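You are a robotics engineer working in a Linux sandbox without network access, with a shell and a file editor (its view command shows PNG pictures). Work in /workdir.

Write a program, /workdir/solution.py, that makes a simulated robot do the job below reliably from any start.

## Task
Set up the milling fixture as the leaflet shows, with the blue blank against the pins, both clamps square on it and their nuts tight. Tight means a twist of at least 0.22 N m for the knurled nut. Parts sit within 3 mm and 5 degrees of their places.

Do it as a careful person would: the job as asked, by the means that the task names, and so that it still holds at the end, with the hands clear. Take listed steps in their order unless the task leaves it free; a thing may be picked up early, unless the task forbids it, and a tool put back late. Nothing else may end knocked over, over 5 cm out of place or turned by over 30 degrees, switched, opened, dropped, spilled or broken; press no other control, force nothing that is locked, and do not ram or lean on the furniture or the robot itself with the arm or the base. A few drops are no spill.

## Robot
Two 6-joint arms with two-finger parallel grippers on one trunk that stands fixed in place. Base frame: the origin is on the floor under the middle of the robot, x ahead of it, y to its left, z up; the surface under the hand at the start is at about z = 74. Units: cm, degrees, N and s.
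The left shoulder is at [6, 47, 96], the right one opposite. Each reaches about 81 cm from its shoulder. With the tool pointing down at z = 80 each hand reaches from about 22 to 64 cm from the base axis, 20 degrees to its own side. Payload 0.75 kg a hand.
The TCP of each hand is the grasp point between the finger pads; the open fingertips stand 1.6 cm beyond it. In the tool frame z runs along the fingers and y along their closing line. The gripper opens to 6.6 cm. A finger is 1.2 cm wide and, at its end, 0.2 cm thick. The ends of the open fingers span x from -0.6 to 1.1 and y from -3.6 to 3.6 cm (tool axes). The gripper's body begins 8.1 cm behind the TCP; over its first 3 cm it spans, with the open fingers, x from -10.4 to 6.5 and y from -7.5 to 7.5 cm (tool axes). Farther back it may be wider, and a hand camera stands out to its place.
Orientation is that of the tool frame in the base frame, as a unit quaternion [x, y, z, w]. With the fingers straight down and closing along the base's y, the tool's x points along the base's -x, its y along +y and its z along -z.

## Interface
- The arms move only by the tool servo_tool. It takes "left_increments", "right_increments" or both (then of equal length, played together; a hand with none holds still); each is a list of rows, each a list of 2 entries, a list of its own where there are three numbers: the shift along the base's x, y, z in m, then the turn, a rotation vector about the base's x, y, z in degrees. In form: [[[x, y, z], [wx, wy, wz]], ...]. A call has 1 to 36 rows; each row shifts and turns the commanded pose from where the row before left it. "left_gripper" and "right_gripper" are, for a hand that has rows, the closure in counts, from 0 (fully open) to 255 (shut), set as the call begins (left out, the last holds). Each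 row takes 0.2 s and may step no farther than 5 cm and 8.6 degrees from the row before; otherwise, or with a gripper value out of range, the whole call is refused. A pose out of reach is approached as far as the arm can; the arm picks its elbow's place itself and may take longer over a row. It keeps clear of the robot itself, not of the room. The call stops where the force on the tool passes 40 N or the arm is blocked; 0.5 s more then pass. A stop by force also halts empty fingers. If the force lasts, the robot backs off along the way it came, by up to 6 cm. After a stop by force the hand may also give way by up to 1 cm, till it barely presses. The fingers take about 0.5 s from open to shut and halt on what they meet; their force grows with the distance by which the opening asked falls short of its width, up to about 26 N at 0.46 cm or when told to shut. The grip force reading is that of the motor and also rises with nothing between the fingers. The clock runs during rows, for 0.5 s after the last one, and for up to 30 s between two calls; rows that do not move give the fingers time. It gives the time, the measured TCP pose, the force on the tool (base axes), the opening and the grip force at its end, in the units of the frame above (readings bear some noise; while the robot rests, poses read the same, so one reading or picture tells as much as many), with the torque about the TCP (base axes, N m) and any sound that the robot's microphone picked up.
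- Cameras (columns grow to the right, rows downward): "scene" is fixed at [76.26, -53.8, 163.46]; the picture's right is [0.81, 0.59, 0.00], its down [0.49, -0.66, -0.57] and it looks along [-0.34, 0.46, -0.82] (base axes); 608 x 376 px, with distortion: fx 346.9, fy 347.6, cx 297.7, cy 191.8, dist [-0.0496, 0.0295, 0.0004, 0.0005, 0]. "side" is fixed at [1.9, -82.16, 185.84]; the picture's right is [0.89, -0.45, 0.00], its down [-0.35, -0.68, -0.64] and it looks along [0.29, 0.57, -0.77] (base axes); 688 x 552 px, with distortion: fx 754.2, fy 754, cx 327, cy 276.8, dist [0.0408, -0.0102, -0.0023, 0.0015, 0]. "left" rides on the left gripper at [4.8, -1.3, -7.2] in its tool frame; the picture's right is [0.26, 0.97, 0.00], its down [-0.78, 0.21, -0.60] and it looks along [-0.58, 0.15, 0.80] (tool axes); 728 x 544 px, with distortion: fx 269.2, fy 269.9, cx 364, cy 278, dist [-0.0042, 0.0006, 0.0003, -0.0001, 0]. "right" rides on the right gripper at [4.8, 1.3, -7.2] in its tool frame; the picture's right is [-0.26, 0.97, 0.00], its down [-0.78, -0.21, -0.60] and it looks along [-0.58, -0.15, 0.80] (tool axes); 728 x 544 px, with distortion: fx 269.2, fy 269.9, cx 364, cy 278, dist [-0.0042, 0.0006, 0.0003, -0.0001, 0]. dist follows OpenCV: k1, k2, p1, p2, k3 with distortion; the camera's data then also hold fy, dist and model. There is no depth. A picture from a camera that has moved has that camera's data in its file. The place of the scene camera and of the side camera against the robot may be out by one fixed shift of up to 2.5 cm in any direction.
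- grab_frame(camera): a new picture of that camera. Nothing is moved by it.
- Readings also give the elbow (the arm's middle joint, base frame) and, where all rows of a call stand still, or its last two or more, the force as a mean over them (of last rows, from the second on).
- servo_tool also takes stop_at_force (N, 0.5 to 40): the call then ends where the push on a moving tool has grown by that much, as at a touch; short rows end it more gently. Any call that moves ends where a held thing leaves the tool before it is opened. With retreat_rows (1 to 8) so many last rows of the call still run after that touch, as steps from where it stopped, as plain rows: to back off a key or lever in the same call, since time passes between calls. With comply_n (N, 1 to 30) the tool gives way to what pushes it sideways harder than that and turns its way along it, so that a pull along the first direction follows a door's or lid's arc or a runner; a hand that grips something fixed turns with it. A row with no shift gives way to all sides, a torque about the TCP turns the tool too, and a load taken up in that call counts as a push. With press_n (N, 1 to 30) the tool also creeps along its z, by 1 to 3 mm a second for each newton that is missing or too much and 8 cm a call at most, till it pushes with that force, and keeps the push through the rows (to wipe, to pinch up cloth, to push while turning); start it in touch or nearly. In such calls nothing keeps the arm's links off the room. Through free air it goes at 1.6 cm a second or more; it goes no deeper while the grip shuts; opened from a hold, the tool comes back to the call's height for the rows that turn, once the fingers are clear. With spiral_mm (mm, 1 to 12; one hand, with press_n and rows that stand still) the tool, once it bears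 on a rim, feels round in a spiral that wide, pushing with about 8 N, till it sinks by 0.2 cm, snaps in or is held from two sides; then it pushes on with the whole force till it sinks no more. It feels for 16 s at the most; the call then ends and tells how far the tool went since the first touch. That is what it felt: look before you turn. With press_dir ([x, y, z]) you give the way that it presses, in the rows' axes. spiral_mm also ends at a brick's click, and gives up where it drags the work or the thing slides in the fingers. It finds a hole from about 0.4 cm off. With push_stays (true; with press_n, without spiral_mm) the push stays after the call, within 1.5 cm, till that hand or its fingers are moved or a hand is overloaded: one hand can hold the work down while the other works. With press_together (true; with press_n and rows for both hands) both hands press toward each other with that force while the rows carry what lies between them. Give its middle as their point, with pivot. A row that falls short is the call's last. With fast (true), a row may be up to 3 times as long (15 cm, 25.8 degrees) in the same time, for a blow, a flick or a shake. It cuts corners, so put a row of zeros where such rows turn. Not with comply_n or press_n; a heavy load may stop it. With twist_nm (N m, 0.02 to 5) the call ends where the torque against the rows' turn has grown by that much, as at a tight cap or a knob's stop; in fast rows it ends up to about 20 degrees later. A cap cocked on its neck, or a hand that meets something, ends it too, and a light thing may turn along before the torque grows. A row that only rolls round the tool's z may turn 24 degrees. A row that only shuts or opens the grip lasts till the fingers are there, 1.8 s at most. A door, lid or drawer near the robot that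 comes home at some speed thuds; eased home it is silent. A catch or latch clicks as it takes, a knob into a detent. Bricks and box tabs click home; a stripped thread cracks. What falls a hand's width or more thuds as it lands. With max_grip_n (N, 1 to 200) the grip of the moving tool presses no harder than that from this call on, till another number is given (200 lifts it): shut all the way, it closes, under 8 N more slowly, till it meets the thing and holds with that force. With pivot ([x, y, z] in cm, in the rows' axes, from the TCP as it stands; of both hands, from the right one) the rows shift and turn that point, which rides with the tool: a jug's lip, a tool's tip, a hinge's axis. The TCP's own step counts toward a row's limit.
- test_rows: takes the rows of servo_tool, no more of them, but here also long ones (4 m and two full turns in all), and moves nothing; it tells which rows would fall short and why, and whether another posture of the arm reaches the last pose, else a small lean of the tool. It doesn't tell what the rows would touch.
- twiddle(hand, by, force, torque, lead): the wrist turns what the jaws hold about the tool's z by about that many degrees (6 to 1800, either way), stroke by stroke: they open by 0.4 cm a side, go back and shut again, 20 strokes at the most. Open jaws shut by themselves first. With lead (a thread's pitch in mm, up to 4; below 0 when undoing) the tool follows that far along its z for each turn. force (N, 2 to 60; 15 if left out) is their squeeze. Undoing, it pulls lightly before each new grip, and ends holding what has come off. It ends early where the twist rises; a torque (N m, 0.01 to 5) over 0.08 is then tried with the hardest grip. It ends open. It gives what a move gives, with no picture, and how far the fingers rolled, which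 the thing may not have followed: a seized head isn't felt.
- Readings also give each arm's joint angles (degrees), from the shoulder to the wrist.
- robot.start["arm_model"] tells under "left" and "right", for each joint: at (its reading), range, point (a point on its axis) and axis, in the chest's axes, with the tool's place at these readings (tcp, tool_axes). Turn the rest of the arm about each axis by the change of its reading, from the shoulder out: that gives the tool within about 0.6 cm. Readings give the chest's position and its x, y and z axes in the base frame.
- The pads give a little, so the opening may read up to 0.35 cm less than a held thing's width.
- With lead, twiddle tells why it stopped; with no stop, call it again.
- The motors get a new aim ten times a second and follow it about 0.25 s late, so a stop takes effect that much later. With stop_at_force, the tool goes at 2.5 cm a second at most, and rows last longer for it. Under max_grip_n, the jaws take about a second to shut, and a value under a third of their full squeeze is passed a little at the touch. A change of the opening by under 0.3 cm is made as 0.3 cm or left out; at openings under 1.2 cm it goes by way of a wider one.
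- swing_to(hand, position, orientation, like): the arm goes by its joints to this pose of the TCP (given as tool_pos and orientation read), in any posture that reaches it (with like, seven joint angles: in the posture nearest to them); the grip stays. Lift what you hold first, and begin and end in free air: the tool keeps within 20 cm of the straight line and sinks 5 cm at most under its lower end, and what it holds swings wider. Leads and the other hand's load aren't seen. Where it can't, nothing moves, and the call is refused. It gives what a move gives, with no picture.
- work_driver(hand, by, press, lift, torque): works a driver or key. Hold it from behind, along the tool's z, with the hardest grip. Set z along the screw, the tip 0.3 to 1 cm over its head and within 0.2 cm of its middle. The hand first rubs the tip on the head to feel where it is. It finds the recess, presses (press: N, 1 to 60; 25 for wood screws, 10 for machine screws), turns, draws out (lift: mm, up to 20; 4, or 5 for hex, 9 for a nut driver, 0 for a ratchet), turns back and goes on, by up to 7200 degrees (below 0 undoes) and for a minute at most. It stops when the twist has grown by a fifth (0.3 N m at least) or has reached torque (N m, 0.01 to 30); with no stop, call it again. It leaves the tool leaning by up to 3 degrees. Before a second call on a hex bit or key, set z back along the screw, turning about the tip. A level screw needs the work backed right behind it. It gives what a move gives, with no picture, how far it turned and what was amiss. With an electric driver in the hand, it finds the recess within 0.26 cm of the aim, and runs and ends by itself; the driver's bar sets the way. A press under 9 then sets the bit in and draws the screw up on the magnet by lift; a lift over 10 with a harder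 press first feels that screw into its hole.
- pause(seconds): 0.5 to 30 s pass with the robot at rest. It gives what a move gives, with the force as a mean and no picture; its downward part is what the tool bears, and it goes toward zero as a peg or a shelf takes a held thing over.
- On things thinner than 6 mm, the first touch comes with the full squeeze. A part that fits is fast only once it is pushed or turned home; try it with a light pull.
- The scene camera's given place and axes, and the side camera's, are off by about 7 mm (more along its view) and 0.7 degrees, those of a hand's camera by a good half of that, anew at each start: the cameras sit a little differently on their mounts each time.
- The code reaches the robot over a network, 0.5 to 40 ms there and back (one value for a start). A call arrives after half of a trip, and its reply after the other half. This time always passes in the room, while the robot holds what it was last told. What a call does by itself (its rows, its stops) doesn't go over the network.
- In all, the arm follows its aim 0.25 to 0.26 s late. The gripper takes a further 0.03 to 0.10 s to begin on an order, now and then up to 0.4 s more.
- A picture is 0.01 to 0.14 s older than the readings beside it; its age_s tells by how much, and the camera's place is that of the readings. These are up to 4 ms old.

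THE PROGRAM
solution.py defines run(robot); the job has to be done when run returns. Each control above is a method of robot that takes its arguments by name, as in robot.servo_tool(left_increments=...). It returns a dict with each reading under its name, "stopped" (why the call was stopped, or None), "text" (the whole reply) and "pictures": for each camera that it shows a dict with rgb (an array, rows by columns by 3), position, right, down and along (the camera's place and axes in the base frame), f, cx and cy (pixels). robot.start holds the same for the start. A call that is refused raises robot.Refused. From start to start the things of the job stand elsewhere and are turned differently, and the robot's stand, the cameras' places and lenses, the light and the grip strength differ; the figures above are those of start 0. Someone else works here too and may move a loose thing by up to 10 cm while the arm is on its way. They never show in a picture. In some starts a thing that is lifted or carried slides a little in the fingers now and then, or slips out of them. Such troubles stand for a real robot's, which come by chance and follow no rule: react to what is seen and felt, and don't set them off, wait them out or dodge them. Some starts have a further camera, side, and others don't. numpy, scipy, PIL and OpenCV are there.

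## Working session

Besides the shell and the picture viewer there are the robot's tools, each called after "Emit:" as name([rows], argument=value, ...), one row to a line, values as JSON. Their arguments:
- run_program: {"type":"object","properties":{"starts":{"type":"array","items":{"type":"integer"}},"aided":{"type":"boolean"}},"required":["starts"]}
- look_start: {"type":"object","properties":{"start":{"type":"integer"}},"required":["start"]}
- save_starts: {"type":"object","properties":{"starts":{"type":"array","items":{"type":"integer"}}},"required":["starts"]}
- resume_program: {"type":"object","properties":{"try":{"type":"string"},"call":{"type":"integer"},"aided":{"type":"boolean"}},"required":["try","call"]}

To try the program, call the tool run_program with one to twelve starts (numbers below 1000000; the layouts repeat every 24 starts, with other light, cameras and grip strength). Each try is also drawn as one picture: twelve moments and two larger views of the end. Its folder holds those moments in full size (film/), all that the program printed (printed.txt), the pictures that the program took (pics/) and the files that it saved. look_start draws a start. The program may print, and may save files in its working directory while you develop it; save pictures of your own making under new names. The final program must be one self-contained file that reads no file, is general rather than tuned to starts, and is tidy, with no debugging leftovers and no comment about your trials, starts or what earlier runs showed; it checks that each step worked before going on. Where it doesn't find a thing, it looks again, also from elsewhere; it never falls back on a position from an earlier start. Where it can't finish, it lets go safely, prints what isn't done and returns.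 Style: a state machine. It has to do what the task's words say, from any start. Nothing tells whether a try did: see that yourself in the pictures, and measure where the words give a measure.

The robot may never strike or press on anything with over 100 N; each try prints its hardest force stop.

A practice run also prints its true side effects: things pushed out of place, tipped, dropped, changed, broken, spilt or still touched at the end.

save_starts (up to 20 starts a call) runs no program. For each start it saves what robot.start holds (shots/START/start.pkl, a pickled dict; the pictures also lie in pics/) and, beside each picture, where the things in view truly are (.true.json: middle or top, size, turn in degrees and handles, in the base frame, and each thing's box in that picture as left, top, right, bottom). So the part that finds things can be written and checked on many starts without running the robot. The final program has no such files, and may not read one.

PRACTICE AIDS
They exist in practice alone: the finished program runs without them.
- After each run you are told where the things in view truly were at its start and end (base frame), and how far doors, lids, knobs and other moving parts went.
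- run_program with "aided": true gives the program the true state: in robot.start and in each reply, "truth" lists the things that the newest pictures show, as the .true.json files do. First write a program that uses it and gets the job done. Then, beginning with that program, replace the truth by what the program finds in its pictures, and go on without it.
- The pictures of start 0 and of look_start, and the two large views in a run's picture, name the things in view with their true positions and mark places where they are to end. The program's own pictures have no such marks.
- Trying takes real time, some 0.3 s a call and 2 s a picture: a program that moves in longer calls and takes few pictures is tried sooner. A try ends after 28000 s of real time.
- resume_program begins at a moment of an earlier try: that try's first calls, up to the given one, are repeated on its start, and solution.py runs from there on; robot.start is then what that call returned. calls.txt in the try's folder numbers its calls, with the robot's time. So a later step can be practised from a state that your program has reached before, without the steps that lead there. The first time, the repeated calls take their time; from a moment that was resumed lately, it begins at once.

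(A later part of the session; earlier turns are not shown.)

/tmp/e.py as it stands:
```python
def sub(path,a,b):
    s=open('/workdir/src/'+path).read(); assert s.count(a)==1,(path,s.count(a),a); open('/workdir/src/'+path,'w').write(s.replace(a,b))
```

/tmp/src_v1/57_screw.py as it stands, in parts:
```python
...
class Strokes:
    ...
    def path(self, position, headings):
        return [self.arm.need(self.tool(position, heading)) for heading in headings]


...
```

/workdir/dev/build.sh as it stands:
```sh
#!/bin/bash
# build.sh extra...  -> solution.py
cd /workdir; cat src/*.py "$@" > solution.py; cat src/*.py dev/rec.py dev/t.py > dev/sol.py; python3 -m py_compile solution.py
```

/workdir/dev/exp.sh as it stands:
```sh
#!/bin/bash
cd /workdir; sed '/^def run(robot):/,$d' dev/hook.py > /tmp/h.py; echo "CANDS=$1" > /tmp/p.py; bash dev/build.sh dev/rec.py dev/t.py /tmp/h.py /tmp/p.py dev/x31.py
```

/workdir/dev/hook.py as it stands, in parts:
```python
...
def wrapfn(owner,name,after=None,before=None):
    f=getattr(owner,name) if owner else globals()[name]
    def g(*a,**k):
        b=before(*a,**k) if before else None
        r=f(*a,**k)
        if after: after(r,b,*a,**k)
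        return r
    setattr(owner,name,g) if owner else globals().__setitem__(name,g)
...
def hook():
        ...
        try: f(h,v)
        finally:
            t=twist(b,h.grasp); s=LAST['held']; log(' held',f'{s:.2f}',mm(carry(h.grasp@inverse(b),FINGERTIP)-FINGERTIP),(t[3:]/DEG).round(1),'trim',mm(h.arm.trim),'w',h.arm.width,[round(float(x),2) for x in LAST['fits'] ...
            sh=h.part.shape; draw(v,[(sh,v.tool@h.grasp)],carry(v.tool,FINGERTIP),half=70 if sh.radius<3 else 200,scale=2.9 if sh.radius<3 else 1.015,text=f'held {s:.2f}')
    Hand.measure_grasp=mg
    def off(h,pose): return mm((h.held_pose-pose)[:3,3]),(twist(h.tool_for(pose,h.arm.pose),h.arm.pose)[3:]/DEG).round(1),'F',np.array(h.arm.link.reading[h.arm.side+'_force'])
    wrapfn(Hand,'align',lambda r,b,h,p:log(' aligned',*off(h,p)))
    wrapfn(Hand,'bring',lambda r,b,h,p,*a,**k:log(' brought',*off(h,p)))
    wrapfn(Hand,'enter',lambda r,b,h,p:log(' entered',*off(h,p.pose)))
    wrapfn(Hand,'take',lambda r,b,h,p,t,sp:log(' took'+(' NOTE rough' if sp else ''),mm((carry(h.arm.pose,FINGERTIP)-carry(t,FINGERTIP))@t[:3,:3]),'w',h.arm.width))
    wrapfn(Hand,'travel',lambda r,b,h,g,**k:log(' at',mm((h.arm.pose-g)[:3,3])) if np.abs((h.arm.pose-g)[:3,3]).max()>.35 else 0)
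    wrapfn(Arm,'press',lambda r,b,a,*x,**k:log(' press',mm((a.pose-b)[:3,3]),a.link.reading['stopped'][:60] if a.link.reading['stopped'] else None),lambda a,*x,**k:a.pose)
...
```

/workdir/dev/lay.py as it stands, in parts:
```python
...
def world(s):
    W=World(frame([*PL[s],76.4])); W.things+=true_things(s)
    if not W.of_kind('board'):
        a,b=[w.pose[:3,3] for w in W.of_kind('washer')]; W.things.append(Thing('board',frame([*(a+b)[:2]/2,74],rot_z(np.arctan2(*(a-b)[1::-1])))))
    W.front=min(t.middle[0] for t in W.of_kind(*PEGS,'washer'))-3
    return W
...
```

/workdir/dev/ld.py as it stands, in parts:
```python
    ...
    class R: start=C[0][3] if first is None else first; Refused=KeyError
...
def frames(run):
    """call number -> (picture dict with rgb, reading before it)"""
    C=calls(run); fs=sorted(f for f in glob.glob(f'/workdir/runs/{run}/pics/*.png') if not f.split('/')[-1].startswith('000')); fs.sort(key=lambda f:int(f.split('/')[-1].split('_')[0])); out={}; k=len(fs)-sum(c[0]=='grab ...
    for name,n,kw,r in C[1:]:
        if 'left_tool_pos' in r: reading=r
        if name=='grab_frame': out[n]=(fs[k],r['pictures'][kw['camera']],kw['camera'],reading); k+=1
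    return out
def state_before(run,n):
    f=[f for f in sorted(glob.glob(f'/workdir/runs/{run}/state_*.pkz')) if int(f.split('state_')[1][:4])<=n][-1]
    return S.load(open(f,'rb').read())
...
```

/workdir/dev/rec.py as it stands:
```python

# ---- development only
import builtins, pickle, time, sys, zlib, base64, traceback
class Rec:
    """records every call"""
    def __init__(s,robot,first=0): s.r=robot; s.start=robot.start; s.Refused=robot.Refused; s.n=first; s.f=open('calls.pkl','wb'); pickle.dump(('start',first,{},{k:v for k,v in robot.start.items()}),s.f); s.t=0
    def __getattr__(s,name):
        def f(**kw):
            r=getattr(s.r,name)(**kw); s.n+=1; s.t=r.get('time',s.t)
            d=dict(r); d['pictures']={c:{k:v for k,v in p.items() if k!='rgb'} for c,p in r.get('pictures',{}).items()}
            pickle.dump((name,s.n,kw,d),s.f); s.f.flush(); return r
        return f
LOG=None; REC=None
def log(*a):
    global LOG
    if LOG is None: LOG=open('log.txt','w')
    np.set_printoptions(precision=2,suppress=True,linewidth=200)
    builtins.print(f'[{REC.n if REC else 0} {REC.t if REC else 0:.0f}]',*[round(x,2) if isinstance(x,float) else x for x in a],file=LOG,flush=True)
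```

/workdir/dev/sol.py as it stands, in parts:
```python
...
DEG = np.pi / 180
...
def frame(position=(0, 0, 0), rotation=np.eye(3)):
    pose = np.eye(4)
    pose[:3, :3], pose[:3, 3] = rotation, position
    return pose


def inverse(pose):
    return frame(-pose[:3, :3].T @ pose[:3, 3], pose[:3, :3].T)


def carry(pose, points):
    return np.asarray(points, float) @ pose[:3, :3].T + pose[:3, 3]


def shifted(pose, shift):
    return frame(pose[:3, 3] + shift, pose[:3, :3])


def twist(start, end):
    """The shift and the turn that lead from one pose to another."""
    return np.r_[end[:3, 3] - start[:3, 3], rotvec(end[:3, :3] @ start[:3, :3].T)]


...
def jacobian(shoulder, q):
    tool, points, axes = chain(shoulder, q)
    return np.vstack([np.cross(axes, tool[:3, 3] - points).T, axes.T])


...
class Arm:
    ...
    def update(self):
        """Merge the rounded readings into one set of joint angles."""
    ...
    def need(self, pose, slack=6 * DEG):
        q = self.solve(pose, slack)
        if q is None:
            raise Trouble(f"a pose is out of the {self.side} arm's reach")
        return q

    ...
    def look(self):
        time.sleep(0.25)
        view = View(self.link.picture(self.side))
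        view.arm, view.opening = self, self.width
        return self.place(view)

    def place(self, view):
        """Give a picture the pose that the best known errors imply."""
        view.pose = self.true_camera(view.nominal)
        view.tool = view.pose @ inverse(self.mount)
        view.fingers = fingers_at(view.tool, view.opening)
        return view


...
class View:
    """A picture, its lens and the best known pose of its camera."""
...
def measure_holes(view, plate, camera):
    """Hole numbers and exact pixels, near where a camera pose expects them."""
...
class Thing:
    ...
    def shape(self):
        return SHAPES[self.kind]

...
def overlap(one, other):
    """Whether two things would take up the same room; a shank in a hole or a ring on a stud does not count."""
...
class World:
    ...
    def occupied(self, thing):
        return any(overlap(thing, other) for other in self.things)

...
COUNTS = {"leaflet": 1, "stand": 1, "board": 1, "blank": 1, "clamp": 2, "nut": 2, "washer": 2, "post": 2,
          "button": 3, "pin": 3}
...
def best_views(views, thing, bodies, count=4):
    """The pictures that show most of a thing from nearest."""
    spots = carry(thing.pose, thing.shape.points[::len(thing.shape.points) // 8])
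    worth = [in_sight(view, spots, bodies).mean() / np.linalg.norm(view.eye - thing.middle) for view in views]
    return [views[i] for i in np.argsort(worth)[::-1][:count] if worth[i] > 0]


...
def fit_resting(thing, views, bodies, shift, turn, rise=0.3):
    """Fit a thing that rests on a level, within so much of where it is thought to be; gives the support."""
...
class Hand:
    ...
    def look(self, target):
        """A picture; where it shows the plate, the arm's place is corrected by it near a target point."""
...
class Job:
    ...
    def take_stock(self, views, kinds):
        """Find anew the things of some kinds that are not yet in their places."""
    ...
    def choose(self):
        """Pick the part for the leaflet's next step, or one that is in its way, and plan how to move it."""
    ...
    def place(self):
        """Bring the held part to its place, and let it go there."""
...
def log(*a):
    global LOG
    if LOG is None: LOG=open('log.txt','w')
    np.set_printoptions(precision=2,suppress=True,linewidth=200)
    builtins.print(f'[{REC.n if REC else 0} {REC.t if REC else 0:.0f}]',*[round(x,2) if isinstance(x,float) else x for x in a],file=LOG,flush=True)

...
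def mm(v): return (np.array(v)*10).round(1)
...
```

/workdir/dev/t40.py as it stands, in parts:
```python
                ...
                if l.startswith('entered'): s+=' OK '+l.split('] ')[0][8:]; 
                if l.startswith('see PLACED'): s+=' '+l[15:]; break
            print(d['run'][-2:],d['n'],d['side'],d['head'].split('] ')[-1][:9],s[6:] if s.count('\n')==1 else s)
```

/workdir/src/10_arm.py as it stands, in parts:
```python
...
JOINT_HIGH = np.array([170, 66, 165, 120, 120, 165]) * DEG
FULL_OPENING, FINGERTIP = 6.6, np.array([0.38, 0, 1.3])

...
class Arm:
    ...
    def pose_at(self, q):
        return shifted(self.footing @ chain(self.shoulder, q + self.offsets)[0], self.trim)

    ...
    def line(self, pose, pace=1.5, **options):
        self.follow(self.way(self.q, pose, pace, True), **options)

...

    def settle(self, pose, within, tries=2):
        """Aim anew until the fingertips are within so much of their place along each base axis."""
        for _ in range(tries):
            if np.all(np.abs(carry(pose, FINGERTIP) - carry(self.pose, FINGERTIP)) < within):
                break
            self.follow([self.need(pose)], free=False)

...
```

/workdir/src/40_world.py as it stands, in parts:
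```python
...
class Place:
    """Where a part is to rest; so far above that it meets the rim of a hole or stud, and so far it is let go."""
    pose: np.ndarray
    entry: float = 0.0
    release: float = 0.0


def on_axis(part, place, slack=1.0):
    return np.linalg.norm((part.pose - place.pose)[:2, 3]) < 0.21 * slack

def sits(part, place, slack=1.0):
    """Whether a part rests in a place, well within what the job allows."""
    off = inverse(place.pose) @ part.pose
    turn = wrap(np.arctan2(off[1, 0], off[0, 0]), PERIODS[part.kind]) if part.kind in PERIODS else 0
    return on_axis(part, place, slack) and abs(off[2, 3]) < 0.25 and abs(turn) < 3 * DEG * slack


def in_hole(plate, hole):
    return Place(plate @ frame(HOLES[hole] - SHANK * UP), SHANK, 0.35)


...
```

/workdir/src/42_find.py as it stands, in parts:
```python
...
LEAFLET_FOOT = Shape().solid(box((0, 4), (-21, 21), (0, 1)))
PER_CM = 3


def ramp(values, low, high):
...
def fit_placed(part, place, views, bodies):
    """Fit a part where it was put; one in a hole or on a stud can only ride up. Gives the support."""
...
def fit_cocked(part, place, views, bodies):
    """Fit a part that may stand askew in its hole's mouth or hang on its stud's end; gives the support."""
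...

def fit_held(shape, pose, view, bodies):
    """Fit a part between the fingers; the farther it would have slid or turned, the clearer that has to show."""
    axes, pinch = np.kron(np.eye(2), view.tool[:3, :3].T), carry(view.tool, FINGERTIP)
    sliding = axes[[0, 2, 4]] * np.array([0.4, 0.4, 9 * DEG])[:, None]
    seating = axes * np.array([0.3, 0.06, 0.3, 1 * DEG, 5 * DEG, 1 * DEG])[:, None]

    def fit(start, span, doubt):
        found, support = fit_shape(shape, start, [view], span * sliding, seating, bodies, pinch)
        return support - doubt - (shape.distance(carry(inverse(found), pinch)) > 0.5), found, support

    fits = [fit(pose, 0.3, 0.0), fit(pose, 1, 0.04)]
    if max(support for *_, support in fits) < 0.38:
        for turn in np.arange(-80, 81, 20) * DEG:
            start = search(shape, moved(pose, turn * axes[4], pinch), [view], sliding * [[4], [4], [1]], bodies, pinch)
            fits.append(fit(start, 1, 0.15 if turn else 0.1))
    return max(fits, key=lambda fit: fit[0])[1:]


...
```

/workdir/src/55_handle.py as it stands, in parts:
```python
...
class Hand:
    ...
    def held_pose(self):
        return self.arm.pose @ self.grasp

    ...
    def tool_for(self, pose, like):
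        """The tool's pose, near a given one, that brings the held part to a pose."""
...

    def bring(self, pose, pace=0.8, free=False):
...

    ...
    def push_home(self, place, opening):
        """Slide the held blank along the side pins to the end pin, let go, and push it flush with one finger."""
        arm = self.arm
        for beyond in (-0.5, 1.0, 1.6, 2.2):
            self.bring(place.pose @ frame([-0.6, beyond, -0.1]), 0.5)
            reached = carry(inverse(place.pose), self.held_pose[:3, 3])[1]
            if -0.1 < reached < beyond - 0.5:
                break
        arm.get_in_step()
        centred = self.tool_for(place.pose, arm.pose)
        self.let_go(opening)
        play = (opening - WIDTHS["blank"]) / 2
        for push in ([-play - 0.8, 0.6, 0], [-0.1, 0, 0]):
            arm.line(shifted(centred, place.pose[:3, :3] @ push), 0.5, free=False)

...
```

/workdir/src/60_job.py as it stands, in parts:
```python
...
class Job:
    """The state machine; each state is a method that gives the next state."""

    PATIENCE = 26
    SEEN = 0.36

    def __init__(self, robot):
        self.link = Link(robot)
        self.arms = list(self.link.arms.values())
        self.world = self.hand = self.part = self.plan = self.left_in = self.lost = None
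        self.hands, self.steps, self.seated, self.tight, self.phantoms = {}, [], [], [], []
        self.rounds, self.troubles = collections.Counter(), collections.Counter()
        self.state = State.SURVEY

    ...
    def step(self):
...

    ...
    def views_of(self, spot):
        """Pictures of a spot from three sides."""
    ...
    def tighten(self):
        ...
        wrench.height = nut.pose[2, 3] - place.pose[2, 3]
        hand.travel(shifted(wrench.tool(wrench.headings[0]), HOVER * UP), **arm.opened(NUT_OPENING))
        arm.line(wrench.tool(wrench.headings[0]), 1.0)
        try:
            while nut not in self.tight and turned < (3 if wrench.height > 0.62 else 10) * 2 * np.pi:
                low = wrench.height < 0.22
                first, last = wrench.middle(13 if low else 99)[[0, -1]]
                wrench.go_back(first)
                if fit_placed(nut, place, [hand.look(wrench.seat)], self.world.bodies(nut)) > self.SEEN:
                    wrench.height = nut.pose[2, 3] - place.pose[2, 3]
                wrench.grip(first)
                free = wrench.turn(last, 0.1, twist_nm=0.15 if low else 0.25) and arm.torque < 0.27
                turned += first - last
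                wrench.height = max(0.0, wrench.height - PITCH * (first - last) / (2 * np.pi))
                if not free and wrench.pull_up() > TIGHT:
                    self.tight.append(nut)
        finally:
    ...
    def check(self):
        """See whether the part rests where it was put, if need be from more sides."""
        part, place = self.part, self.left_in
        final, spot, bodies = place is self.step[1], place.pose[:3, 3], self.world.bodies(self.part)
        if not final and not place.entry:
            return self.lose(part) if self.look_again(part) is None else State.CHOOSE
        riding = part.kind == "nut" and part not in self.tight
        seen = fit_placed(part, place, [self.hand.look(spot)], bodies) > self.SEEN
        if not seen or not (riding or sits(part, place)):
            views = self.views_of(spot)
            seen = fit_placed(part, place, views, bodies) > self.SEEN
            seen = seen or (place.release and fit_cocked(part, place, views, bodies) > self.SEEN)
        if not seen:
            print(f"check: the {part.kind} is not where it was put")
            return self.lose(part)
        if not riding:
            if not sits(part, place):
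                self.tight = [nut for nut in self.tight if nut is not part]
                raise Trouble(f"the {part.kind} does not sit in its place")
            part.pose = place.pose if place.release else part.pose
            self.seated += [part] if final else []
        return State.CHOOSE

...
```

```bash
cd /workdir; cat > dev/t53.py <<'E'
# margins of the survey's detection
import sys; sys.path.insert(0,'/workdir/dev')
from ld import *
def conf(world, views, kind, guesses):
    bodies, rated, found = world.bodies(), [], []
    for merit, pose, shift in guesses:
        thing = Thing(kind, pose)
        if not world.occupied(thing):
            nearest = best_views(views, thing, bodies)
            if kind == "leaflet": fit_resting(thing, nearest, bodies, 3.0, 0.06)
            support = fit_resting(thing, nearest, bodies, shift, min(0.2, 0.8 / thing.shape.radius))
            rated.append((support + merit, thing,support,merit))
    out=[]
    for t, thing,s,m in sorted(rated, key=lambda pair: -pair[0]):
        if not any(overlap(thing, other) for other in found):
            found.append(thing); out.append((t,s,m,thing))
    c=COUNTS[kind]
    if kind in ('button','pin','post','washer'): LINE.append(f"{kind} "+' '.join(f'{s:.2f}+{m:.2f}' for t,s,m,_ in out[c-1:c])+' / '+' '.join(f'{s:.2f}+{m:.2f}' for t,s,m,_ in out[c:c+1]))
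    return [th for t,s,m,th in out if s>.2 and t>.66]
S.confirmed=conf
for run in sys.argv[1:]:
    LINE=[]
    n0=int(sorted(glob.glob(f'/workdir/runs/{run}/state_*.pkz'))[0].split('state_')[1][:4]); job=state_before(run,n0); F=frames(run); views=[]
    for n in F:
        if n<=n0:
            f,p,side,reading=F[n]; arm=job.link.arms[side]; job.link.reading=reading; arm.update(); arm.trim=np.zeros(3)
            v=View(dict(p,rgb=cv2.imread(f)[...,::-1].copy())); v.arm,v.opening=arm,arm.width; views.append(arm.place(v))
    job.world.things=job.world.things[:3]; job.take_stock(views,COUNTS)
    print(run,' | '.join(LINE),flush=True)
E
cd dev; time (python3 t53.py 035_start{64..71} 032_start6{0..3} > /tmp/o1 & python3 t53.py 030_start{44..51} 026_start{36..39} > /tmp/o2; wait); cat /tmp/o1 /tmp/o2
```

```text
035_start64 washer 0.90+0.37 / 0.31+0.31 | post 0.73+0.31 / 0.12+0.21 | button 0.67+0.30 / 0.20+0.24 | pin 0.32+0.40 / 0.33+0.27
035_start65 washer 0.80+0.37 / 0.17+0.21 | post 0.66+0.36 / 0.07+0.20 | button 0.68+0.29 / 0.35+0.27 | pin 0.41+0.48 / 0.41+0.28
035_start66 washer 0.88+0.36 / -0.01+0.34 | post 0.72+0.29 / 0.19+0.15 | button 0.66+0.27 / 0.16+0.27 | pin 0.51+0.37 / 0.33+0.28
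035_start67 washer 0.84+0.35 / 0.04+0.32 | post 0.68+0.28 / 0.30+0.23 | button 0.71+0.27 / 0.24+0.28 | pin 0.46+0.41 / 0.34+0.30
035_start68 washer 0.72+0.37 / 0.26+0.29 | post 0.72+0.33 / 0.08+0.22 | button 0.54+0.34 / 0.20+0.22 | pin 0.32+0.44 / 0.35+0.29
035_start69 washer 0.83+0.37 / 0.01+0.33 | post 0.68+0.35 / 0.06+0.12 | button 0.77+0.19 / 0.22+0.23 | pin 0.39+0.44 / 0.37+0.27
035_start70 washer 0.87+0.36 / 0.03+0.30 | post 0.75+0.33 / 0.26+0.27 | button 0.48+0.37 / 0.11+0.27 | pin 0.47+0.35 / 0.30+0.30
035_start71 washer 0.79+0.37 / -0.03+0.34 | post 0.68+0.30 / 0.23+0.24 | button 0.68+0.27 / 0.16+0.23 | pin 0.46+0.37 / 0.22+0.32
032_start60 washer 0.84+0.37 / 0.17+0.21 | post 0.79+0.16 / 0.15+0.24 | button 0.61+0.23 / 0.19+0.29 | pin 0.54+0.37 / 0.37+0.26
032_start61 washer 0.88+0.37 / 0.18+0.24 | post 0.81+0.21 / 0.17+0.25 | button 0.68+0.27 / 0.23+0.25 | pin 0.47+0.47 / 0.33+0.28
032_start62 washer 0.77+0.37 / -0.01+0.32 | post 0.73+0.34 / 0.16+0.26 | button 0.58+0.17 / 0.22+0.26 | pin 0.51+0.40 / 0.29+0.34
032_start63 washer 0.81+0.37 / 0.03+0.34 | post 0.75+0.32 / 0.29+0.25 | button 0.78+0.22 / 0.17+0.24 | pin 0.47+0.37 / 0.25+0.34
030_start44 washer 0.73+0.35 / 0.22+0.28 | post 0.73+0.33 / 0.30+0.24 | button 0.52+0.35 / 0.09+0.24 | pin 0.33+0.42 / 0.37+0.26
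030_start45 washer 0.79+0.37 / 0.07+0.33 | post 0.66+0.35 / 0.20+0.24 | button 0.74+0.17 / 0.16+0.25 | pin 0.43+0.47 / 0.36+0.26
030_start46 washer 0.83+0.37 / 0.04+0.31 | post 0.79+0.24 / 0.26+0.26 | button 0.52+0.37 / 0.18+0.26 | pin 0.45+0.37 / 0.23+0.34
030_start47 washer 0.81+0.37 / 0.01+0.35 | post 0.72+0.33 / 0.34+0.23 | button 0.79+0.27 / 0.15+0.25 | pin 0.50+0.37 / 0.19+0.34
030_start48 washer 0.84+0.37 / 0.22+0.24 | post 0.77+0.33 / 0.19+0.22 | button 0.77+0.27 / 0.20+0.26 | pin 0.39+0.46 / 0.29+0.34
030_start49 washer 0.81+0.37 / -0.04+0.29 | post 0.62+0.27 / 0.19+0.24 | button 0.73+0.25 / 0.25+0.27 | pin 0.47+0.43 / 0.32+0.33
030_start50 washer 0.85+0.36 / 0.02+0.34 | post 0.58+0.33 / 0.19+0.23 | button 0.61+0.30 / 0.31+0.25 | pin 0.44+0.45 / 0.34+0.28
030_start51 washer 0.85+0.35 / 0.28+0.32 | post 0.74+0.21 / 0.17+0.25 | button 0.76+0.19 / 0.29+0.21 | pin 0.34+0.44 / 0.35+0.27
026_start36 washer 0.79+0.37 / 0.20+0.22 | post 0.78+0.20 / 0.28+0.26 | button 0.64+0.23 / 0.36+0.21 | pin 0.49+0.40 / 0.37+0.27
026_start37 washer 0.82+0.37 / 0.03+0.33 | post 0.81+0.19 / 0.17+0.26 | button 0.63+0.25 / 0.24+0.22 | pin 0.48+0.49 / 0.35+0.26
026_start38 washer 0.73+0.37 / -0.02+0.30 | post 0.74+0.32 / 0.20+0.27 | button 0.56+0.13 / 0.30+0.12 | pin 0.50+0.38 / 0.43+0.31
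026_start39 washer 0.80+0.37 / 0.03+0.33 | post 0.75+0.33 / 0.28+0.23 | button 0.75+0.17 / 0.27+0.25 | pin 0.51+0.37 / 0.29+0.33
real	4m53.731s
user	9m31.702s
sys	0m3.474s
```

```bash
cd /workdir; cat > /tmp/f.py <<'E'
exec(open('/tmp/e.py').read())
sub('40_world.py','''    release: float = 0.0


def on_axis''','''    release: float = 0.0
    hole: int = -1


def on_axis''')
sub('40_world.py','SHANK, 0.35)','SHANK, 0.35, hole)')
sub('42_find.py','''PER_CM = 3
''','''PER_CM = 3
SEEN, FAINT = 0.36, 0.22  # the support at which an outline counts by itself, and with other signs of the thing
''')
sub('42_find.py','''def fit_held(''','''def find_placed(world, part, place, views):
    """Whether a part is where it was put, straight or askew; a faint outline will do where it covers a hole."""
    if any(place.hole in measure_holes(view, world.plate, view.pose)[0] for view in views):
        return False
    bodies, askew = world.bodies(part), Thing(part.kind, place.pose)
    support = fit_placed(part, place, views, bodies)
    if support > SEEN or len(views) == 1:
        return support > SEEN
    other = fit_cocked(askew, place, views, bodies) if place.release else 0.0
    part.pose = askew.pose if other > support else part.pose
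    return max(support, other) > (FAINT if place.hole >= 0 else SEEN)


def fit_held(''')
sub('60_job.py','''    PATIENCE = 26
    SEEN = 0.36
''','''    PATIENCE = 26
''')
sub('60_job.py','''        final, spot, bodies = place is self.step[1], place.pose[:3, 3], self.world.bodies(self.part)
''','''        final, spot = place is self.step[1], place.pose[:3, 3]
''')
sub('60_job.py','''        seen = fit_placed(part, place, [self.hand.look(spot)], bodies) > self.SEEN
        if not seen or not (riding or sits(part, place)):
            views = self.views_of(spot)
            seen = fit_placed(part, place, views, bodies) > self.SEEN
            seen = seen or (place.release and fit_cocked(part, place, views, bodies) > self.SEEN)
''','''        seen = find_placed(self.world, part, place, [self.hand.look(spot)])
        if not seen or not (riding or sits(part, place)):
            seen = find_placed(self.world, part, place, self.views_of(spot))
''')
s=open('/workdir/src/60_job.py').read().replace('self.SEEN','SEEN'); open('/workdir/src/60_job.py','w').write(s)
E
python3 /tmp/f.py; grep -n "SEEN" src/*.py dev/hook.py; grep -h " clamp \| blank " runs/03[0-5]*/log.txt | grep PLACED | head -0; for r in runs/03[025]_*; do echo $r; grep -h "PLACED. clamp\|PLACED. blank" $r/log.txt | cut -d']' -f2,3 | tr '\n' ';' | sed 's/ see PLACED//g; s/  */ /g'; echo; done
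```

```text
src/42_find.py:14:SEEN, FAINT = 0.36, 0.22  # the support at which an outline counts by itself, and with other signs of the thing
src/42_find.py:135:    if support > SEEN or len(views) == 1:
src/42_find.py:136:        return support > SEEN
src/42_find.py:139:    return max(support, other) > (FAINT if place.hole >= 0 else SEEN)
src/60_job.py:273:                if fit_placed(nut, place, [hand.look(wrench.seat)], self.world.bodies(nut)) > SEEN:
src/60_job.py:318:                if fit_placed(part, place, views, self.world.bodies(part)) < SEEN or not sits(part, place, 1.4):
runs/030_start44
 1 blank 0.88 [ 2.2 -0.1 0. ] -0.8; 3 blank 0.81 [2.2 0.4 0. ] -0.7; 1 blank 0.92 [2.4 0.5 0. ] -0.7; 3 blank 0.80 [2.4 0.3 0. ] -0.7; 1 blank 0.93 [1.8 0.3 0. ] -0.5; 1 clamp 0.78 [-0.2 -0.3 0. ] 0.2; 1 clamp 0.77 [-0.9 -0.2 0. ] 0.1; 3 blank 0.77 [2.3 0.3 0. ] -0.7; 3 clamp 0.63 [-0.4 -0.1 0. ] 0.0; 3 clamp 0.63 [-1. -0.5 0. ] 0.2;
runs/030_start45
 1 blank 0.94 [0.3 0.3 0. ] -0.2; 1 clamp 0.78 [0.9 0.6 0. ] -0.1; 1 clamp 0.71 [ 0.2 -0.6 0. ] 0.1; 3 blank 0.78 [0.5 0.2 0. ] -0.4; 3 clamp 0.66 [0.7 0.1 0. ] 0.2; 3 clamp 0.58 [ 0.1 -1.1 0. ] 0.3;
runs/030_start46
 1 blank 0.92 [1.7 0.6 0. ] -0.1; 1 clamp 0.74 [-1.5 -0.6 0. ] -0.1; 1 clamp 0.72 [0.6 0.5 0. ] -0.1;
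runs/030_start47
 1 blank 0.93 [-0.4 0.9 0. ] 0.1; 1 clamp 0.81 [-0. -0.7 0. ] -0.1; 1 clamp 0.79 [-0.7 -0.2 0. ] -0.3; 3 blank 0.84 [0.3 0. 0. ] 0.3; 3 clamp 0.66 [-1.1 -0.6 0. ] 0.4; 3 clamp 0.64 [ 1.3 -0.6 0. ] -0.3;
runs/030_start48
 1 blank 0.91 [1.2 0.2 0. ] -0.7; 1 clamp 0.78 [-0.1 0.4 0. ] 0.2; 1 clamp 0.68 [-0.3 0.3 0. ] 0.1; 3 blank 0.76 [1.9 0.5 0. ] -0.6; 3 clamp 0.64 [-0.4 0. 0. ] 1.1; 3 clamp 0.67 [-0.1 -0.5 0. ] 0.8;
runs/030_start49
 1 blank 0.90 [3.4 0.3 0. ] -0.4; 3 blank 0.84 [3.6 0.6 0. ] -0.4; 1 blank 0.90 [5.1 0.5 0. ] -0.6; 3 blank 0.85 [5.2 0.8 0. ] -0.6; 1 blank 0.89 [4.3 0.4 0. ] -0.5; 3 blank 0.84 [4.5 1. 0. ] -0.5; 1 blank 0.90 [5. 0.5 0. ] -0.2; 3 blank 0.84 [5.1 1. 0. ] -0.2; 1 blank 0.91 [5.1 0.7 0. ] -0.3; 3 blank 0.85 [5.2 0.9 0. ] -0.3; 1 blank 0.90 [3.8 0.6 0. ] -0.5; 3 blank 0.84 [4. 1. 0.] -0.5; 1 blank 0.90 [4.6 0.5 0. ] -0.6; 3 blank 0.84 [4.8 0.9 0. ] -0.6; 1 blank 0.89 [3.6 0.4 0. ] -0.7; 3 blank 0.84 [3.7 1.1 0. ] -0.6; 1 blank 0.88 [4.1 0.6 0. ] -0.2; 3 blank 0.84 [4.3 1.1 0. ] -0.2; 1 blank 0.90 [5.1 0.5 0. ] -0.5; 3 blank 0.84 [5.1 1. 0. ] -0.6; 1 blank 0.89 [4.8 0.5 0. ] -0.6; 3 blank 0.85 [4.9 0.9 0. ] -0.6; 1 blank 0.90 [1.6 0.3 0. ] -0.1; 1 clamp 0.72 [-0.8 0.8 0. ] 0.3; 1 clamp 0.66 [-0.3 -0.1 0. ] -0.1; 3 blank 0.81 [ 2.2 -0. 0. ] -0.0; 3 clamp 0.62 [-1.4 0. 0. ] 1.4; 3 clamp 0.64 [-1. -0.8 0. ] 0.8;
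runs/030_start50
 1 blank 0.94 [-0.1 -0.4 0. ] -0.1; 1 clamp 0.73 [-0.8 0.1 0. ] -0.2; 1 clamp 0.75 [-0. 0.2 0. ] -0.0; 3 blank 0.77 [ 0.3 -0.8 0. ] -0.3; 3 clamp 0.64 [-0.9 -0.7 0. ] 0.4; 3 clamp 0.56 [-0.1 -0.9 0. ] 0.9;
runs/030_start51

runs/032_start60
 1 blank 0.93 [0.2 0.3 0. ] -0.2; 1 clamp 0.76 [0.1 0.6 0. ] 0.0; 1 clamp 0.74 [-0.9 -0.4 0. ] -0.1; 3 blank 0.77 [0.8 0.1 0. ] -0.2; 3 clamp 0.65 [ 0.1 -0. 0. ] 0.7; 3 clamp 0.58 [-0.3 -1.1 0. ] 0.2;
runs/032_start61
 1 blank 0.89 [ 0.1 -2.5 0. ] -0.3; 3 blank 0.85 [ 0.4 -0.1 0. ] -0.3; 1 clamp 0.79 [-0.3 -0.4 0. ] -0.5; 1 clamp 0.75 [-1.7 0.6 0. ] -0.5; 3 blank 0.79 [ 0.7 -0.8 0. ] -0.2; 3 clamp 0.67 [-0.5 -0.6 0. ] 0.8; 3 clamp 0.59 [-1.3 -0.3 0. ] 0.3;
runs/032_start62
 1 blank 0.90 [-0.3 0.9 0. ] -0.2; 1 clamp 0.75 [-0.3 0.1 0. ] 0.1; 1 clamp 0.76 [ 0.2 -0.8 0. ] -0.0; 3 blank 0.74 [ 0.5 -0.1 0. ] 0.1; 3 clamp 0.61 [-0.5 -0.2 0. ] 1.5; 3 clamp 0.65 [ 0.2 -0.8 0. ] 0.2;
runs/032_start63
 1 blank 0.91 [ 0.7 -1.4 0. ] -0.8; 1 clamp 0.74 [0.1 0.1 0. ] -0.1; 1 clamp 0.80 [0.3 0.6 0. ] -0.1; 3 blank 0.77 [ 1.4 -2.2 0. ] -0.6; 3 clamp 0.65 [-0.2 -0.5 0. ] 1.2; 3 clamp 0.68 [0.3 0. 0. ] 0.5;
runs/035_start64
 1 blank 0.94 [-0.8 0.8 0. ] 0.2; 1 clamp 0.79 [ 0.7 -0.7 0. ] -0.6; 1 clamp 0.74 [ 0.4 -0.6 0. ] 0.1; 3 blank 0.78 [-0.1 0.9 0. ] 0.3; 3 clamp 0.66 [ 0.6 -1. 0. ] -0.3; 3 clamp 0.61 [ 0.4 -1.1 0. ] 0.3;
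runs/035_start65
 1 blank 0.93 [-0.8 0.5 0. ] 0.0; 1 clamp 0.73 [ 0. -0.3 0. ] 0.0; 1 clamp 0.71 [-0.2 -0.8 0. ] -0.0; 3 blank 0.76 [-0.3 0.1 0. ] 0.2; 3 clamp 0.64 [ 0. -1. 0.] 0.5; 3 clamp 0.58 [ 0.2 -1.1 0. ] 0.6;
runs/035_start66
 1 blank 0.93 [-1.1 0.2 0. ] -0.0; 1 clamp 0.75 [0.2 0.2 0. ] -0.3; 1 clamp 0.78 [-0.1 0.6 0. ] -0.1; 3 blank 0.77 [0.4 0.8 0. ] -0.6; 3 clamp 0.64 [0.2 0.9 0. ] -1.1; 3 clamp 0.66 [-0.2 -0. 0. ] 0.6;
runs/035_start67
 1 blank 0.54 [ -5.7 -21.1 0. ] -2.9; 3 blank 0.57 [-4.5 0.3 0. ] -3.1; 1 blank 0.49 [-7.4 3.9 0. ] -5.9; 3 blank 0.55 [-3.3 23.6 0. ] -8.5; 1 blank 0.90 [-0.8 -0.6 0. ] 0.3; 1 clamp 0.76 [-2.1 0.5 0. ] -0.1; 3 clamp 0.57 [-1.9 -0. 0. ] -0.0; 1 clamp 0.72 [-1. 0. 0.] -0.1; 3 blank 0.76 [-0.1 -0.9 0. ] 0.2; 3 clamp 0.63 [-3. 0.4 0. ] 0.5; 3 clamp 0.62 [-0.8 -0.3 0. ] 0.6;
runs/035_start68

runs/035_start69
 1 blank 0.94 [-0.9 0.7 0. ] 0.0; 1 clamp 0.77 [ 1.1 -0.7 0. ] -0.1; 1 clamp 0.74 [-0.3 0.3 0. ] 0.3; 3 blank 0.78 [-0.2 0.5 0. ] 0.2; 3 clamp 0.66 [ 1. -0.9 0. ] 0.0; 3 clamp 0.57 [ 1.8 -0.4 0. ] 0.8;
runs/035_start70
 1 blank 0.92 [-0.7 -0.5 0. ] 0.1; 1 clamp 0.71 [ 0.2 -0.3 0. ] 0.1; 1 clamp 0.72 [-0.3 0.6 0. ] -0.1; 3 blank 0.78 [ 0. -1.2 0. ] 0.1; 3 clamp 0.66 [ 0.2 -0.6 0. ] 2.9; 3 clamp 0.66 [-0.8 0. 0. ] 0.7;
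runs/035_start71
 1 blank 0.89 [-1. 0.1 0. ] 0.0; 1 clamp 0.74 [ 0. -0.7 0. ] -0.1; 1 clamp 0.76 [-1. -0.3 0. ] -0.4; 3 blank 0.78 [-0.2 0.4 0. ] 0.2; 3 clamp 0.59 [-0.2 -1. 0. ] -0.1; 3 clamp 0.54 [-0.1 -0.5 0. ] 4.0;
```

```bash
cd /workdir; bash dev/build.sh dev/rec.py dev/t.py dev/hook.py; cat > dev/t54.py <<'E'
from ld import *
SOFT=np.array([.35,.17,.29,1,.6,1])*DEG/100
for run,n in [('035_start67',249),('032_start60',230),('032_start61',236),('032_start63',235),('030_start49',272)]:
    job=state_before(run,n); job.choose(); p=job.plan; a=p.arm; q=a.need(p.drop); J=jacobian(a.shoulder,q); R=p.place.pose[:3,:3]
    C=R.T@J[:3]@np.diag(SOFT)@J[:3].T@R*10
    print(run,a.side,job.part.kind,'tool z',p.drop[:3,2]@R,'q',q/DEG); print(C, C@[-3,8,-3])
E
cd dev; python3 t54.py; cd ..; awk -F'[][ ]' '$2>=249 && $2<=330' runs/035_start67/log.txt | cut -c1-200
```

```text
035_start67 left blank tool z [-0.   -0.42 -0.91] q [-43.46  57.94  50.42 -19.27  57.03  55.73]
[[ 2.03  0.98  0.57]
 [ 0.98  1.69 -0.71]
 [ 0.57 -0.71  1.8 ]] [  0.09  12.68 -12.77]
032_start60 left blank tool z [-0. -0. -1.] q [-45.07  46.32  69.96  -0.07  65.69  45.55]
[[ 1.64  0.59  0.49]
 [ 0.59  1.65 -0.48]
 [ 0.49 -0.48  1.15]] [-1.71 12.89 -8.79]
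032_start61 left blank tool z [-0.   -0.31 -0.95] q [-41.04  38.55  86.68 -18.03  43.84  61.17]
[[ 1.68  0.43  0.61]
 [ 0.43  1.46 -0.62]
 [ 0.61 -0.62  1.25]] [ -3.43  12.23 -10.51]
032_start63 right blank tool z [ 0.    0.42 -0.91] q [ 41.84  41.62  82.07  28.91  42.42 -63.45]
[[ 1.84 -0.56  0.61]
 [-0.56  1.4   0.66]
 [ 0.61  0.66  1.44]] [-11.83  10.87  -0.85]
030_start49 right blank tool z [ 0.    0.57 -0.82] q [ 37.78  64.26  40.79  32.77  55.67 -64.96]
[[ 2.06 -1.19  0.59]
 [-1.19  1.76  0.69]
 [ 0.59  0.69  2.11]] [-17.43  15.54  -2.55]
[249 390]  see CHECK blank 0.95 [ 0.9 -0.7  0. ] -0.1 trim [0. 0. 0.]
[249 390] ===== 8 blank [36.59  6.43 74.52] left cost 1.0 open 5.2/4.9 pick [36.59  6.59 75.97] h-90 l25 drop [47.52 -0.41 79.56] h-90 l25  cpu 0
[252 400]  see PICK blank 0.95 [ 0.8 -1.  -0.3] -0.1 trim [0. 0. 0.]
[254 403]  took [-1.4  2.2  0.1] w 3.75
[257 408]  held 0.87 [-0.2  0.  -0.3] [ 0.  -0.2  0.1] trim [-0.2 -0.1 -0.7] w 3.75 
[260 411]  aligned [ 1.5 -0.2  1.6] [-0.2 -0.2  0.2] F [ 3.9 -3.9 -3.8]
[261 412]  brought [ 0.8 -1.2  0.6] [-0.2  0.   0.2] F [-0.3  0.4  0.6]
[262 414]  brought [ 0.1 -0.8  0.3] [-0.2 -0.   0.3] F [ 1.9 -1.4  4.9]
[263 416]  brought [5.5 1.6 0.3] [-0.3 -0.2  0.4] F [ 9.  -6.8 -3.9]
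[264 418]  brought [ 3.3 -7.3  7.4] [-1.7 -1.3 -0.3] F [ 11.5 -15.   -4.3]
[270 426]  see PLACED1 blank 0.54 [ -5.7 -21.1   0. ] -2.9
[274 437]  at [-2.8 -2.7 -7.5]
[277 440]  see PLACED3 blank 0.57 [-4.5  0.3  0. ] -3.1
[277 440] !!! TROUBLE check the blank does not sit in its place
[277 440] PRINT check: the blank does not sit in its place
[279 442] recover -> CHOOSE
[279 442] ===== 8 blank [47.07 -0.54 78.12] right cost 1.2 open 5.2/4.9 pick [47.07 -0.54 79.53] h86 l18 drop [47.52 -0.57 79.53] h90 l18  cpu 0
[281 446]  see PICK blank 0.65 [-1.4 -8.7  3.3] 0.3 trim [ 0.1  0.1 -0. ]
[281 446] ===== 8 blank [46.93 -1.42 78.45] right cost 3.4 open 5.2/4.9 pick [46.98 -0.58 79.89] h87 l25 drop [47.53  0.27 79.56] h90 l25  cpu 0
[283 450]  see PICK blank 0.64 [-0.4 -1.5  0.6] 0.1 trim [-0.2  0.1  0.3]
[285 453]  took [-0.2  0.1  0.6] w 3.78
[288 457]  held 0.76 [-0.5 -0.1 -1.3] [0.7 5.2 1.4] trim [0. 0. 0.] w 3.78 
[291 461]  aligned [1.8 0.  0.4] [ 0.1 -0.  -0.4] F [ 7.2  5.4 -3.4]
[292 462]  brought [ 0.4 -1.3  0.3] [-0.2  0.3 -0.5] F [-4.7 -4.6  4.3]
[295 465]  brought [2.1 0.5 5.3] [ 0.3 -0.4 -0. ] F [-3.1 -5.3  7.3]
[296 467]  brought [ 8.1 -1.5  5.4] [ 0.5 -0.6 -0.2] F [ 7.6  3.7 -0.1]
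[297 468]  brought [ 9.5 -4.   6.2] [ 0.4 -0.7 -0.9] F [-4.3 -7.9  5.2]
[298 470]  brought [10.2 -4.1  6.7] [ 0.4 -0.5 -1.2] F [-5.4 -8.5  4.6]
[299 472]  brought [10.1 -4.6  7. ] [ 0.4 -0.7 -1.2] F [-3.7 -6.2  6.1]
[305 479]  see PLACED1 blank 0.49 [-7.4  3.9  0. ] -5.9
[311 489]  see PLACED3 blank 0.55 [-3.3 23.6  0. ] -8.5
[311 489] !!! TROUBLE check the blank does not sit in its place
[311 489] PRINT check: the blank does not sit in its place
[313 491] recover -> CHOOSE
[313 491] ===== 8 blank [47.19  1.79 78.12] right cost 4.2 open 5.2/4.9 pick [47.08  1.09 79.3 ] h-99 l-18 drop [47.52 -1.29 79.3 ] h-90 l-18  cpu 0
[315 496]  see PICK blank 0.74 [-0.1  4.6  1.2] 1.1 trim [-0.  -0.6  0.3]
[317 500]  took [ 2.1  0.5 -0.4] w 3.81
[320 504]  held 0.89 [-2.2 -0.  -3.9] [0.2 6.2 0.3] trim [ 0.  -0.2  0.2] w 3.81 
[322 507]  aligned [0.4 0.4 0.7] [ 0.1  0.1 -0. ] F [-1.6 -2.4 -3.2]
[323 508]  brought [1.2 1.1 0.5] [ 0.1 -0.2  0.1] F [ 0.6  0.5 -0.5]
[324 510]  brought [1.4 0.6 1. ] [ 0.1 -0.2 -0.1] F [6.1 6.2 2.8]
[325 512]  brought [ 5.1 -2.1  1.3] [ 0.2 -0.5 -0.4] F [ 8.9  8.7 -2.3]
[326 514]  brought [ 7.4 -8.   1.2] [-0.4  0.1 -0.6] F [ -8.4 -13.1   3.8]
```

```bash
cd /workdir; cat > /tmp/f.py <<'E'
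exec(open('/tmp/e.py').read())
sub('10_arm.py','''FULL_OPENING, FINGERTIP''','''SOFTNESS = np.array([0.35, 0.17, 0.29, 1.0, 0.6, 1.0]) * DEG / 100  # how far each joint gives, per N cm
FULL_OPENING, FINGERTIP''')
sub('10_arm.py','''    def settle(self''','''    def push(self, pose, force):
        """Go to a pose at which something stops the tool, and on by as much as the joints give under a force."""
        q = self.need(pose)
        self.line(self.pose_at(q + SOFTNESS * (force @ jacobian(self.shoulder, q)[:3])), 0.5, free=False)

    def settle(self''')
sub('55_handle.py','''        for beyond in (-0.5, 1.0, 1.6, 2.2):
            self.bring(place.pose @ frame([-0.6, beyond, -0.1]), 0.5)
            reached = carry(inverse(place.pose), self.held_pose[:3, 3])[1]
            if -0.1 < reached < beyond - 0.5:
                break
''','''        axes = place.pose[:3, :3]
        arm.push(self.tool_for(place.pose @ frame([0, -0.5, 0]), arm.pose), axes @ [-3, 0, -1])
        for force in (6, 9, 12):
            arm.push(self.tool_for(place.pose, arm.pose), axes @ [-3, force, -2])
            if carry(inverse(place.pose), self.held_pose[:3, 3])[1] > -0.05:
                break
''')
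sub('55_handle.py','shifted(centred, place.pose[:3, :3] @ push)','shifted(centred, axes @ push)')
E
python3 /tmp/f.py
cat >> /tmp/add.py <<'E'
E
python3 - <<'E'
s=open('/workdir/dev/hook.py').read()
s=s.replace("    wrapfn(Hand,'enter'","    wrapfn(Arm,'push',lambda r,b,a,p,f:log(' pushed',mm((a.pose-p)[:3,3]),(twist(p,a.pose)[3:]/DEG).round(1),'want',f,'F',np.array(a.link.reading[a.side+'_force'])))\n    wrapfn(Hand,'enter'")
open('/workdir/dev/hook.py','w').write(s)
E
bash dev/exp.sh "[('035_start67',249,{},9),('032_start60',230,{},9),('032_start61',236,{},9),('032_start63',235,{},9),('030_start49',272,{},9)]"; ls runs/035_start67/state_0249.pkz runs/032_start60/state_0230.pkz runs/032_start61/state_0236.pkz runs/032_start63/state_0235.pkz runs/030_start49/state_0272.pkz
```

```text
runs/030_start49/state_0272.pkz
runs/032_start60/state_0230.pkz
runs/032_start61/state_0236.pkz
runs/032_start63/state_0235.pkz
runs/035_start67/state_0249.pkz
```

Emit:
resume_program(try="035_start67", call=249)

```text
start 67: the program ran to its end; ended at 424 s after 21 calls; force stops 0; side effects: none; picture: runs/036_start67/film.png
truly, at the start (base frame, cm): rest button middle [37.8, 5.8, 75.3], turned -32.0 degrees; rest button middle [31.7, -2.6, 75.3], turned -89.0 degrees; rest button middle [42.0, 14.5, 75.3], turned 7.0 degrees; locating pin middle [65.2, 30.8, 75.8], turned 52.0 degrees; locating pin middle [52.9, 38.1, 75.8], turned -31.0 degrees; locating pin middle [49.0, 22.5, 76.6], turned -90.0 degrees; heel post middle [59.5, 21.2, 75.9], turned -156.0 degrees; heel post middle [40.8, 38.2, 75.9], turned 178.0 degrees; blued blank middle [70.1, -27.7, 74.6], turned -50.0 degrees; strap clamp middle [54.6, -19.0, 74.6], turned 84.0 degrees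; thick washer middle [36.7, -23.6, 75.9], turned -59.0 degrees; strap clamp middle [54.4, -24.8, 74.6], turned -86.0 degrees; thick washer middle [39.8, -28.7, 75.9], turned -59.0 degrees; knurled nut middle [48.8, -33.1, 74.8], turned 23.0 degrees; knurled nut middle [60.0, -29.8, 74.8], turned 2.0 degrees; washer board middle [38.3, -26.2, 75.0], turned -59.0 degrees
truly, at the end (base frame, cm): rest button middle [49.0, 4.0, 76.3], turned -3.0 degrees; rest button middle [49.0, -4.0, 76.3], turned -135.0 degrees; rest button middle [47.0, 0.0, 76.3], turned 42.0 degrees; locating pin middle [45.0, 6.0, 76.8], turned 78.0 degrees; locating pin middle [45.0, -6.0, 76.8], turned -115.0 degrees; locating pin middle [47.0, 8.0, 76.8], turned -93.0 degrees; heel post middle [55.0, 4.0, 76.9], turned -169.0 degrees; heel post middle [55.0, -4.0, 76.9], turned 90.0 degrees; blued blank middle [47.5, -0.2, 78.2], turned 90.0 degrees; strap clamp middle [54.6, -19.0, 74.6], turned 84.0 degrees; thick washer middle [36.7, -23.6, 75.9], turned -59.0 degrees; strap clamp middle [54.4, -24.8, 74.6], turned -86.0 degrees; thick washer middle [39.8, -28.7, 75.9], turned -59.0 degrees; knurled nut middle [48.8, -33.1, 74.8], turned 23.0 degrees; knurled nut middle [60.0, -29.8, 74.8], turned 2.0 degrees; pin stand middle [49.0, 27.0, 75.1], turned -90.0 degrees
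```

Emit:
resume_program(try="032_start60", call=230)

```text
start 60: the program ran to its end; ended at 378 s after 20 calls; force stops 0; side effects: none; picture: runs/037_start60/film.png
truly, at the start (base frame, cm): rest button middle [65.2, 24.7, 75.3], turned 128.0 degrees; rest button middle [64.7, 28.6, 75.3], turned -72.0 degrees; rest button middle [33.1, 49.6, 75.3], turned 116.0 degrees; locating pin middle [45.0, 46.1, 75.8], turned 52.0 degrees; locating pin middle [57.1, 39.2, 75.8], turned 141.0 degrees; locating pin middle [43.9, 31.2, 76.6], turned -92.0 degrees; heel post middle [62.4, 5.4, 75.9], turned 120.0 degrees; heel post middle [30.4, 23.7, 75.9], turned -152.0 degrees; blued blank middle [62.3, -18.5, 74.6], turned -71.0 degrees; strap clamp middle [43.6, -6.5, 74.6], turned 75.0 degrees; thick washer middle [35.7, -16.5, 75.9], turned -92.0 degrees; strap clamp middle [50.4, -18.4, 74.6], turned -117.0 degrees; thick washer middle [35.5, -22.5, 75.9], turned -92.0 degrees; knurled nut middle [34.7, -29.5, 74.8], turned 158.0 degrees; knurled nut middle [41.2, -29.7, 74.8], turned -139.0 degrees; washer board middle [35.6, -19.5, 75.0], turned -92.0 degrees
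truly, at the end (base frame, cm): rest button middle [44.0, 14.0, 76.3], turned 134.0 degrees; rest button middle [42.0, 10.0, 76.3], turned -103.0 degrees; rest button middle [44.0, 6.0, 76.3], turned 15.0 degrees; locating pin middle [40.0, 4.0, 76.8], turned -23.0 degrees; locating pin middle [40.0, 16.0, 76.8], turned 165.0 degrees; locating pin middle [42.0, 18.0, 76.8], turned -125.0 degrees; heel post middle [50.0, 14.0, 76.9], turned 60.0 degrees; heel post middle [50.0, 6.0, 76.9], turned -166.0 degrees; blued blank middle [42.5, 9.9, 78.2], turned -90.0 degrees; strap clamp middle [43.6, -6.5, 74.6], turned 75.0 degrees; thick washer middle [35.7, -16.5, 75.9], turned -92.0 degrees; strap clamp middle [50.4, -18.4, 74.6], turned -117.0 degrees; thick washer middle [35.5, -22.5, 75.9], turned -92.0 degrees; knurled nut middle [34.7, -29.5, 74.8], turned 158.0 degrees; knurled nut middle [41.2, -29.7, 74.8], turned -139.0 degrees; pin stand middle [44.1, 35.7, 75.1], turned -92.0 degrees
```

Emit:
resume_program(try="032_start63", call=235)

```text
start 63: the program ran to its end; ended at 366 s after 21 calls; force stops 0; side effects: none; picture: runs/038_start63/film.png
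truly, at the start (base frame, cm): rest button middle [31.7, 1.4, 75.3], turned -172.0 degrees; rest button middle [54.2, 2.8, 75.3], turned -40.0 degrees; rest button middle [44.1, 13.3, 75.3], turned 22.0 degrees; locating pin middle [55.2, 29.8, 75.8], turned -98.0 degrees; locating pin middle [55.4, 14.3, 75.8], turned 55.0 degrees; locating pin middle [34.9, 21.1, 76.6], turned -107.0 degrees; heel post middle [55.5, 9.9, 75.9], turned 33.0 degrees; heel post middle [38.1, 12.1, 75.9], turned -49.0 degrees; blued blank middle [68.8, -35.9, 74.6], turned 53.0 degrees; strap clamp middle [58.1, -12.0, 74.6], turned 0.0 degrees; thick washer middle [41.3, -22.0, 75.9], turned -93.0 degrees; strap clamp middle [53.6, -19.6, 74.6], turned -84.0 degrees; thick washer middle [41.1, -28.0, 75.9], turned -93.0 degrees; knurled nut middle [33.7, -32.3, 74.8], turned -118.0 degrees; knurled nut middle [53.9, -36.4, 74.8], turned -83.0 degrees; washer board middle [41.2, -25.0, 75.0], turned -93.0 degrees
truly, at the end (base frame, cm): rest button middle [42.0, -5.0, 76.3], turned 174.0 degrees; rest button middle [44.0, -1.0, 76.3], turned -54.0 degrees; rest button middle [44.0, -9.0, 76.3], turned 79.0 degrees; locating pin middle [40.0, -11.0, 76.8], turned -105.0 degrees; locating pin middle [42.0, 3.0, 76.8], turned 40.0 degrees; locating pin middle [40.0, 1.0, 76.8], turned 113.0 degrees; heel post middle [50.0, -1.0, 76.9], turned 15.0 degrees; heel post middle [50.0, -9.0, 76.9], turned -18.0 degrees; blued blank middle [42.5, -5.3, 78.2], turned 90.0 degrees; strap clamp middle [58.1, -12.0, 74.6], turned 0.0 degrees; thick washer middle [41.3, -22.0, 75.9], turned -93.0 degrees; strap clamp middle [53.6, -19.6, 74.6], turned -84.0 degrees; thick washer middle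 [41.1, -28.0, 75.9], turned -93.0 degrees; knurled nut middle [33.7, -32.3, 74.8], turned -118.0 degrees; knurled nut middle [53.9, -36.4, 74.8], turned -83.0 degrees; washer board middle [41.2, -25.0, 75.0], turned -93.0 degrees
```

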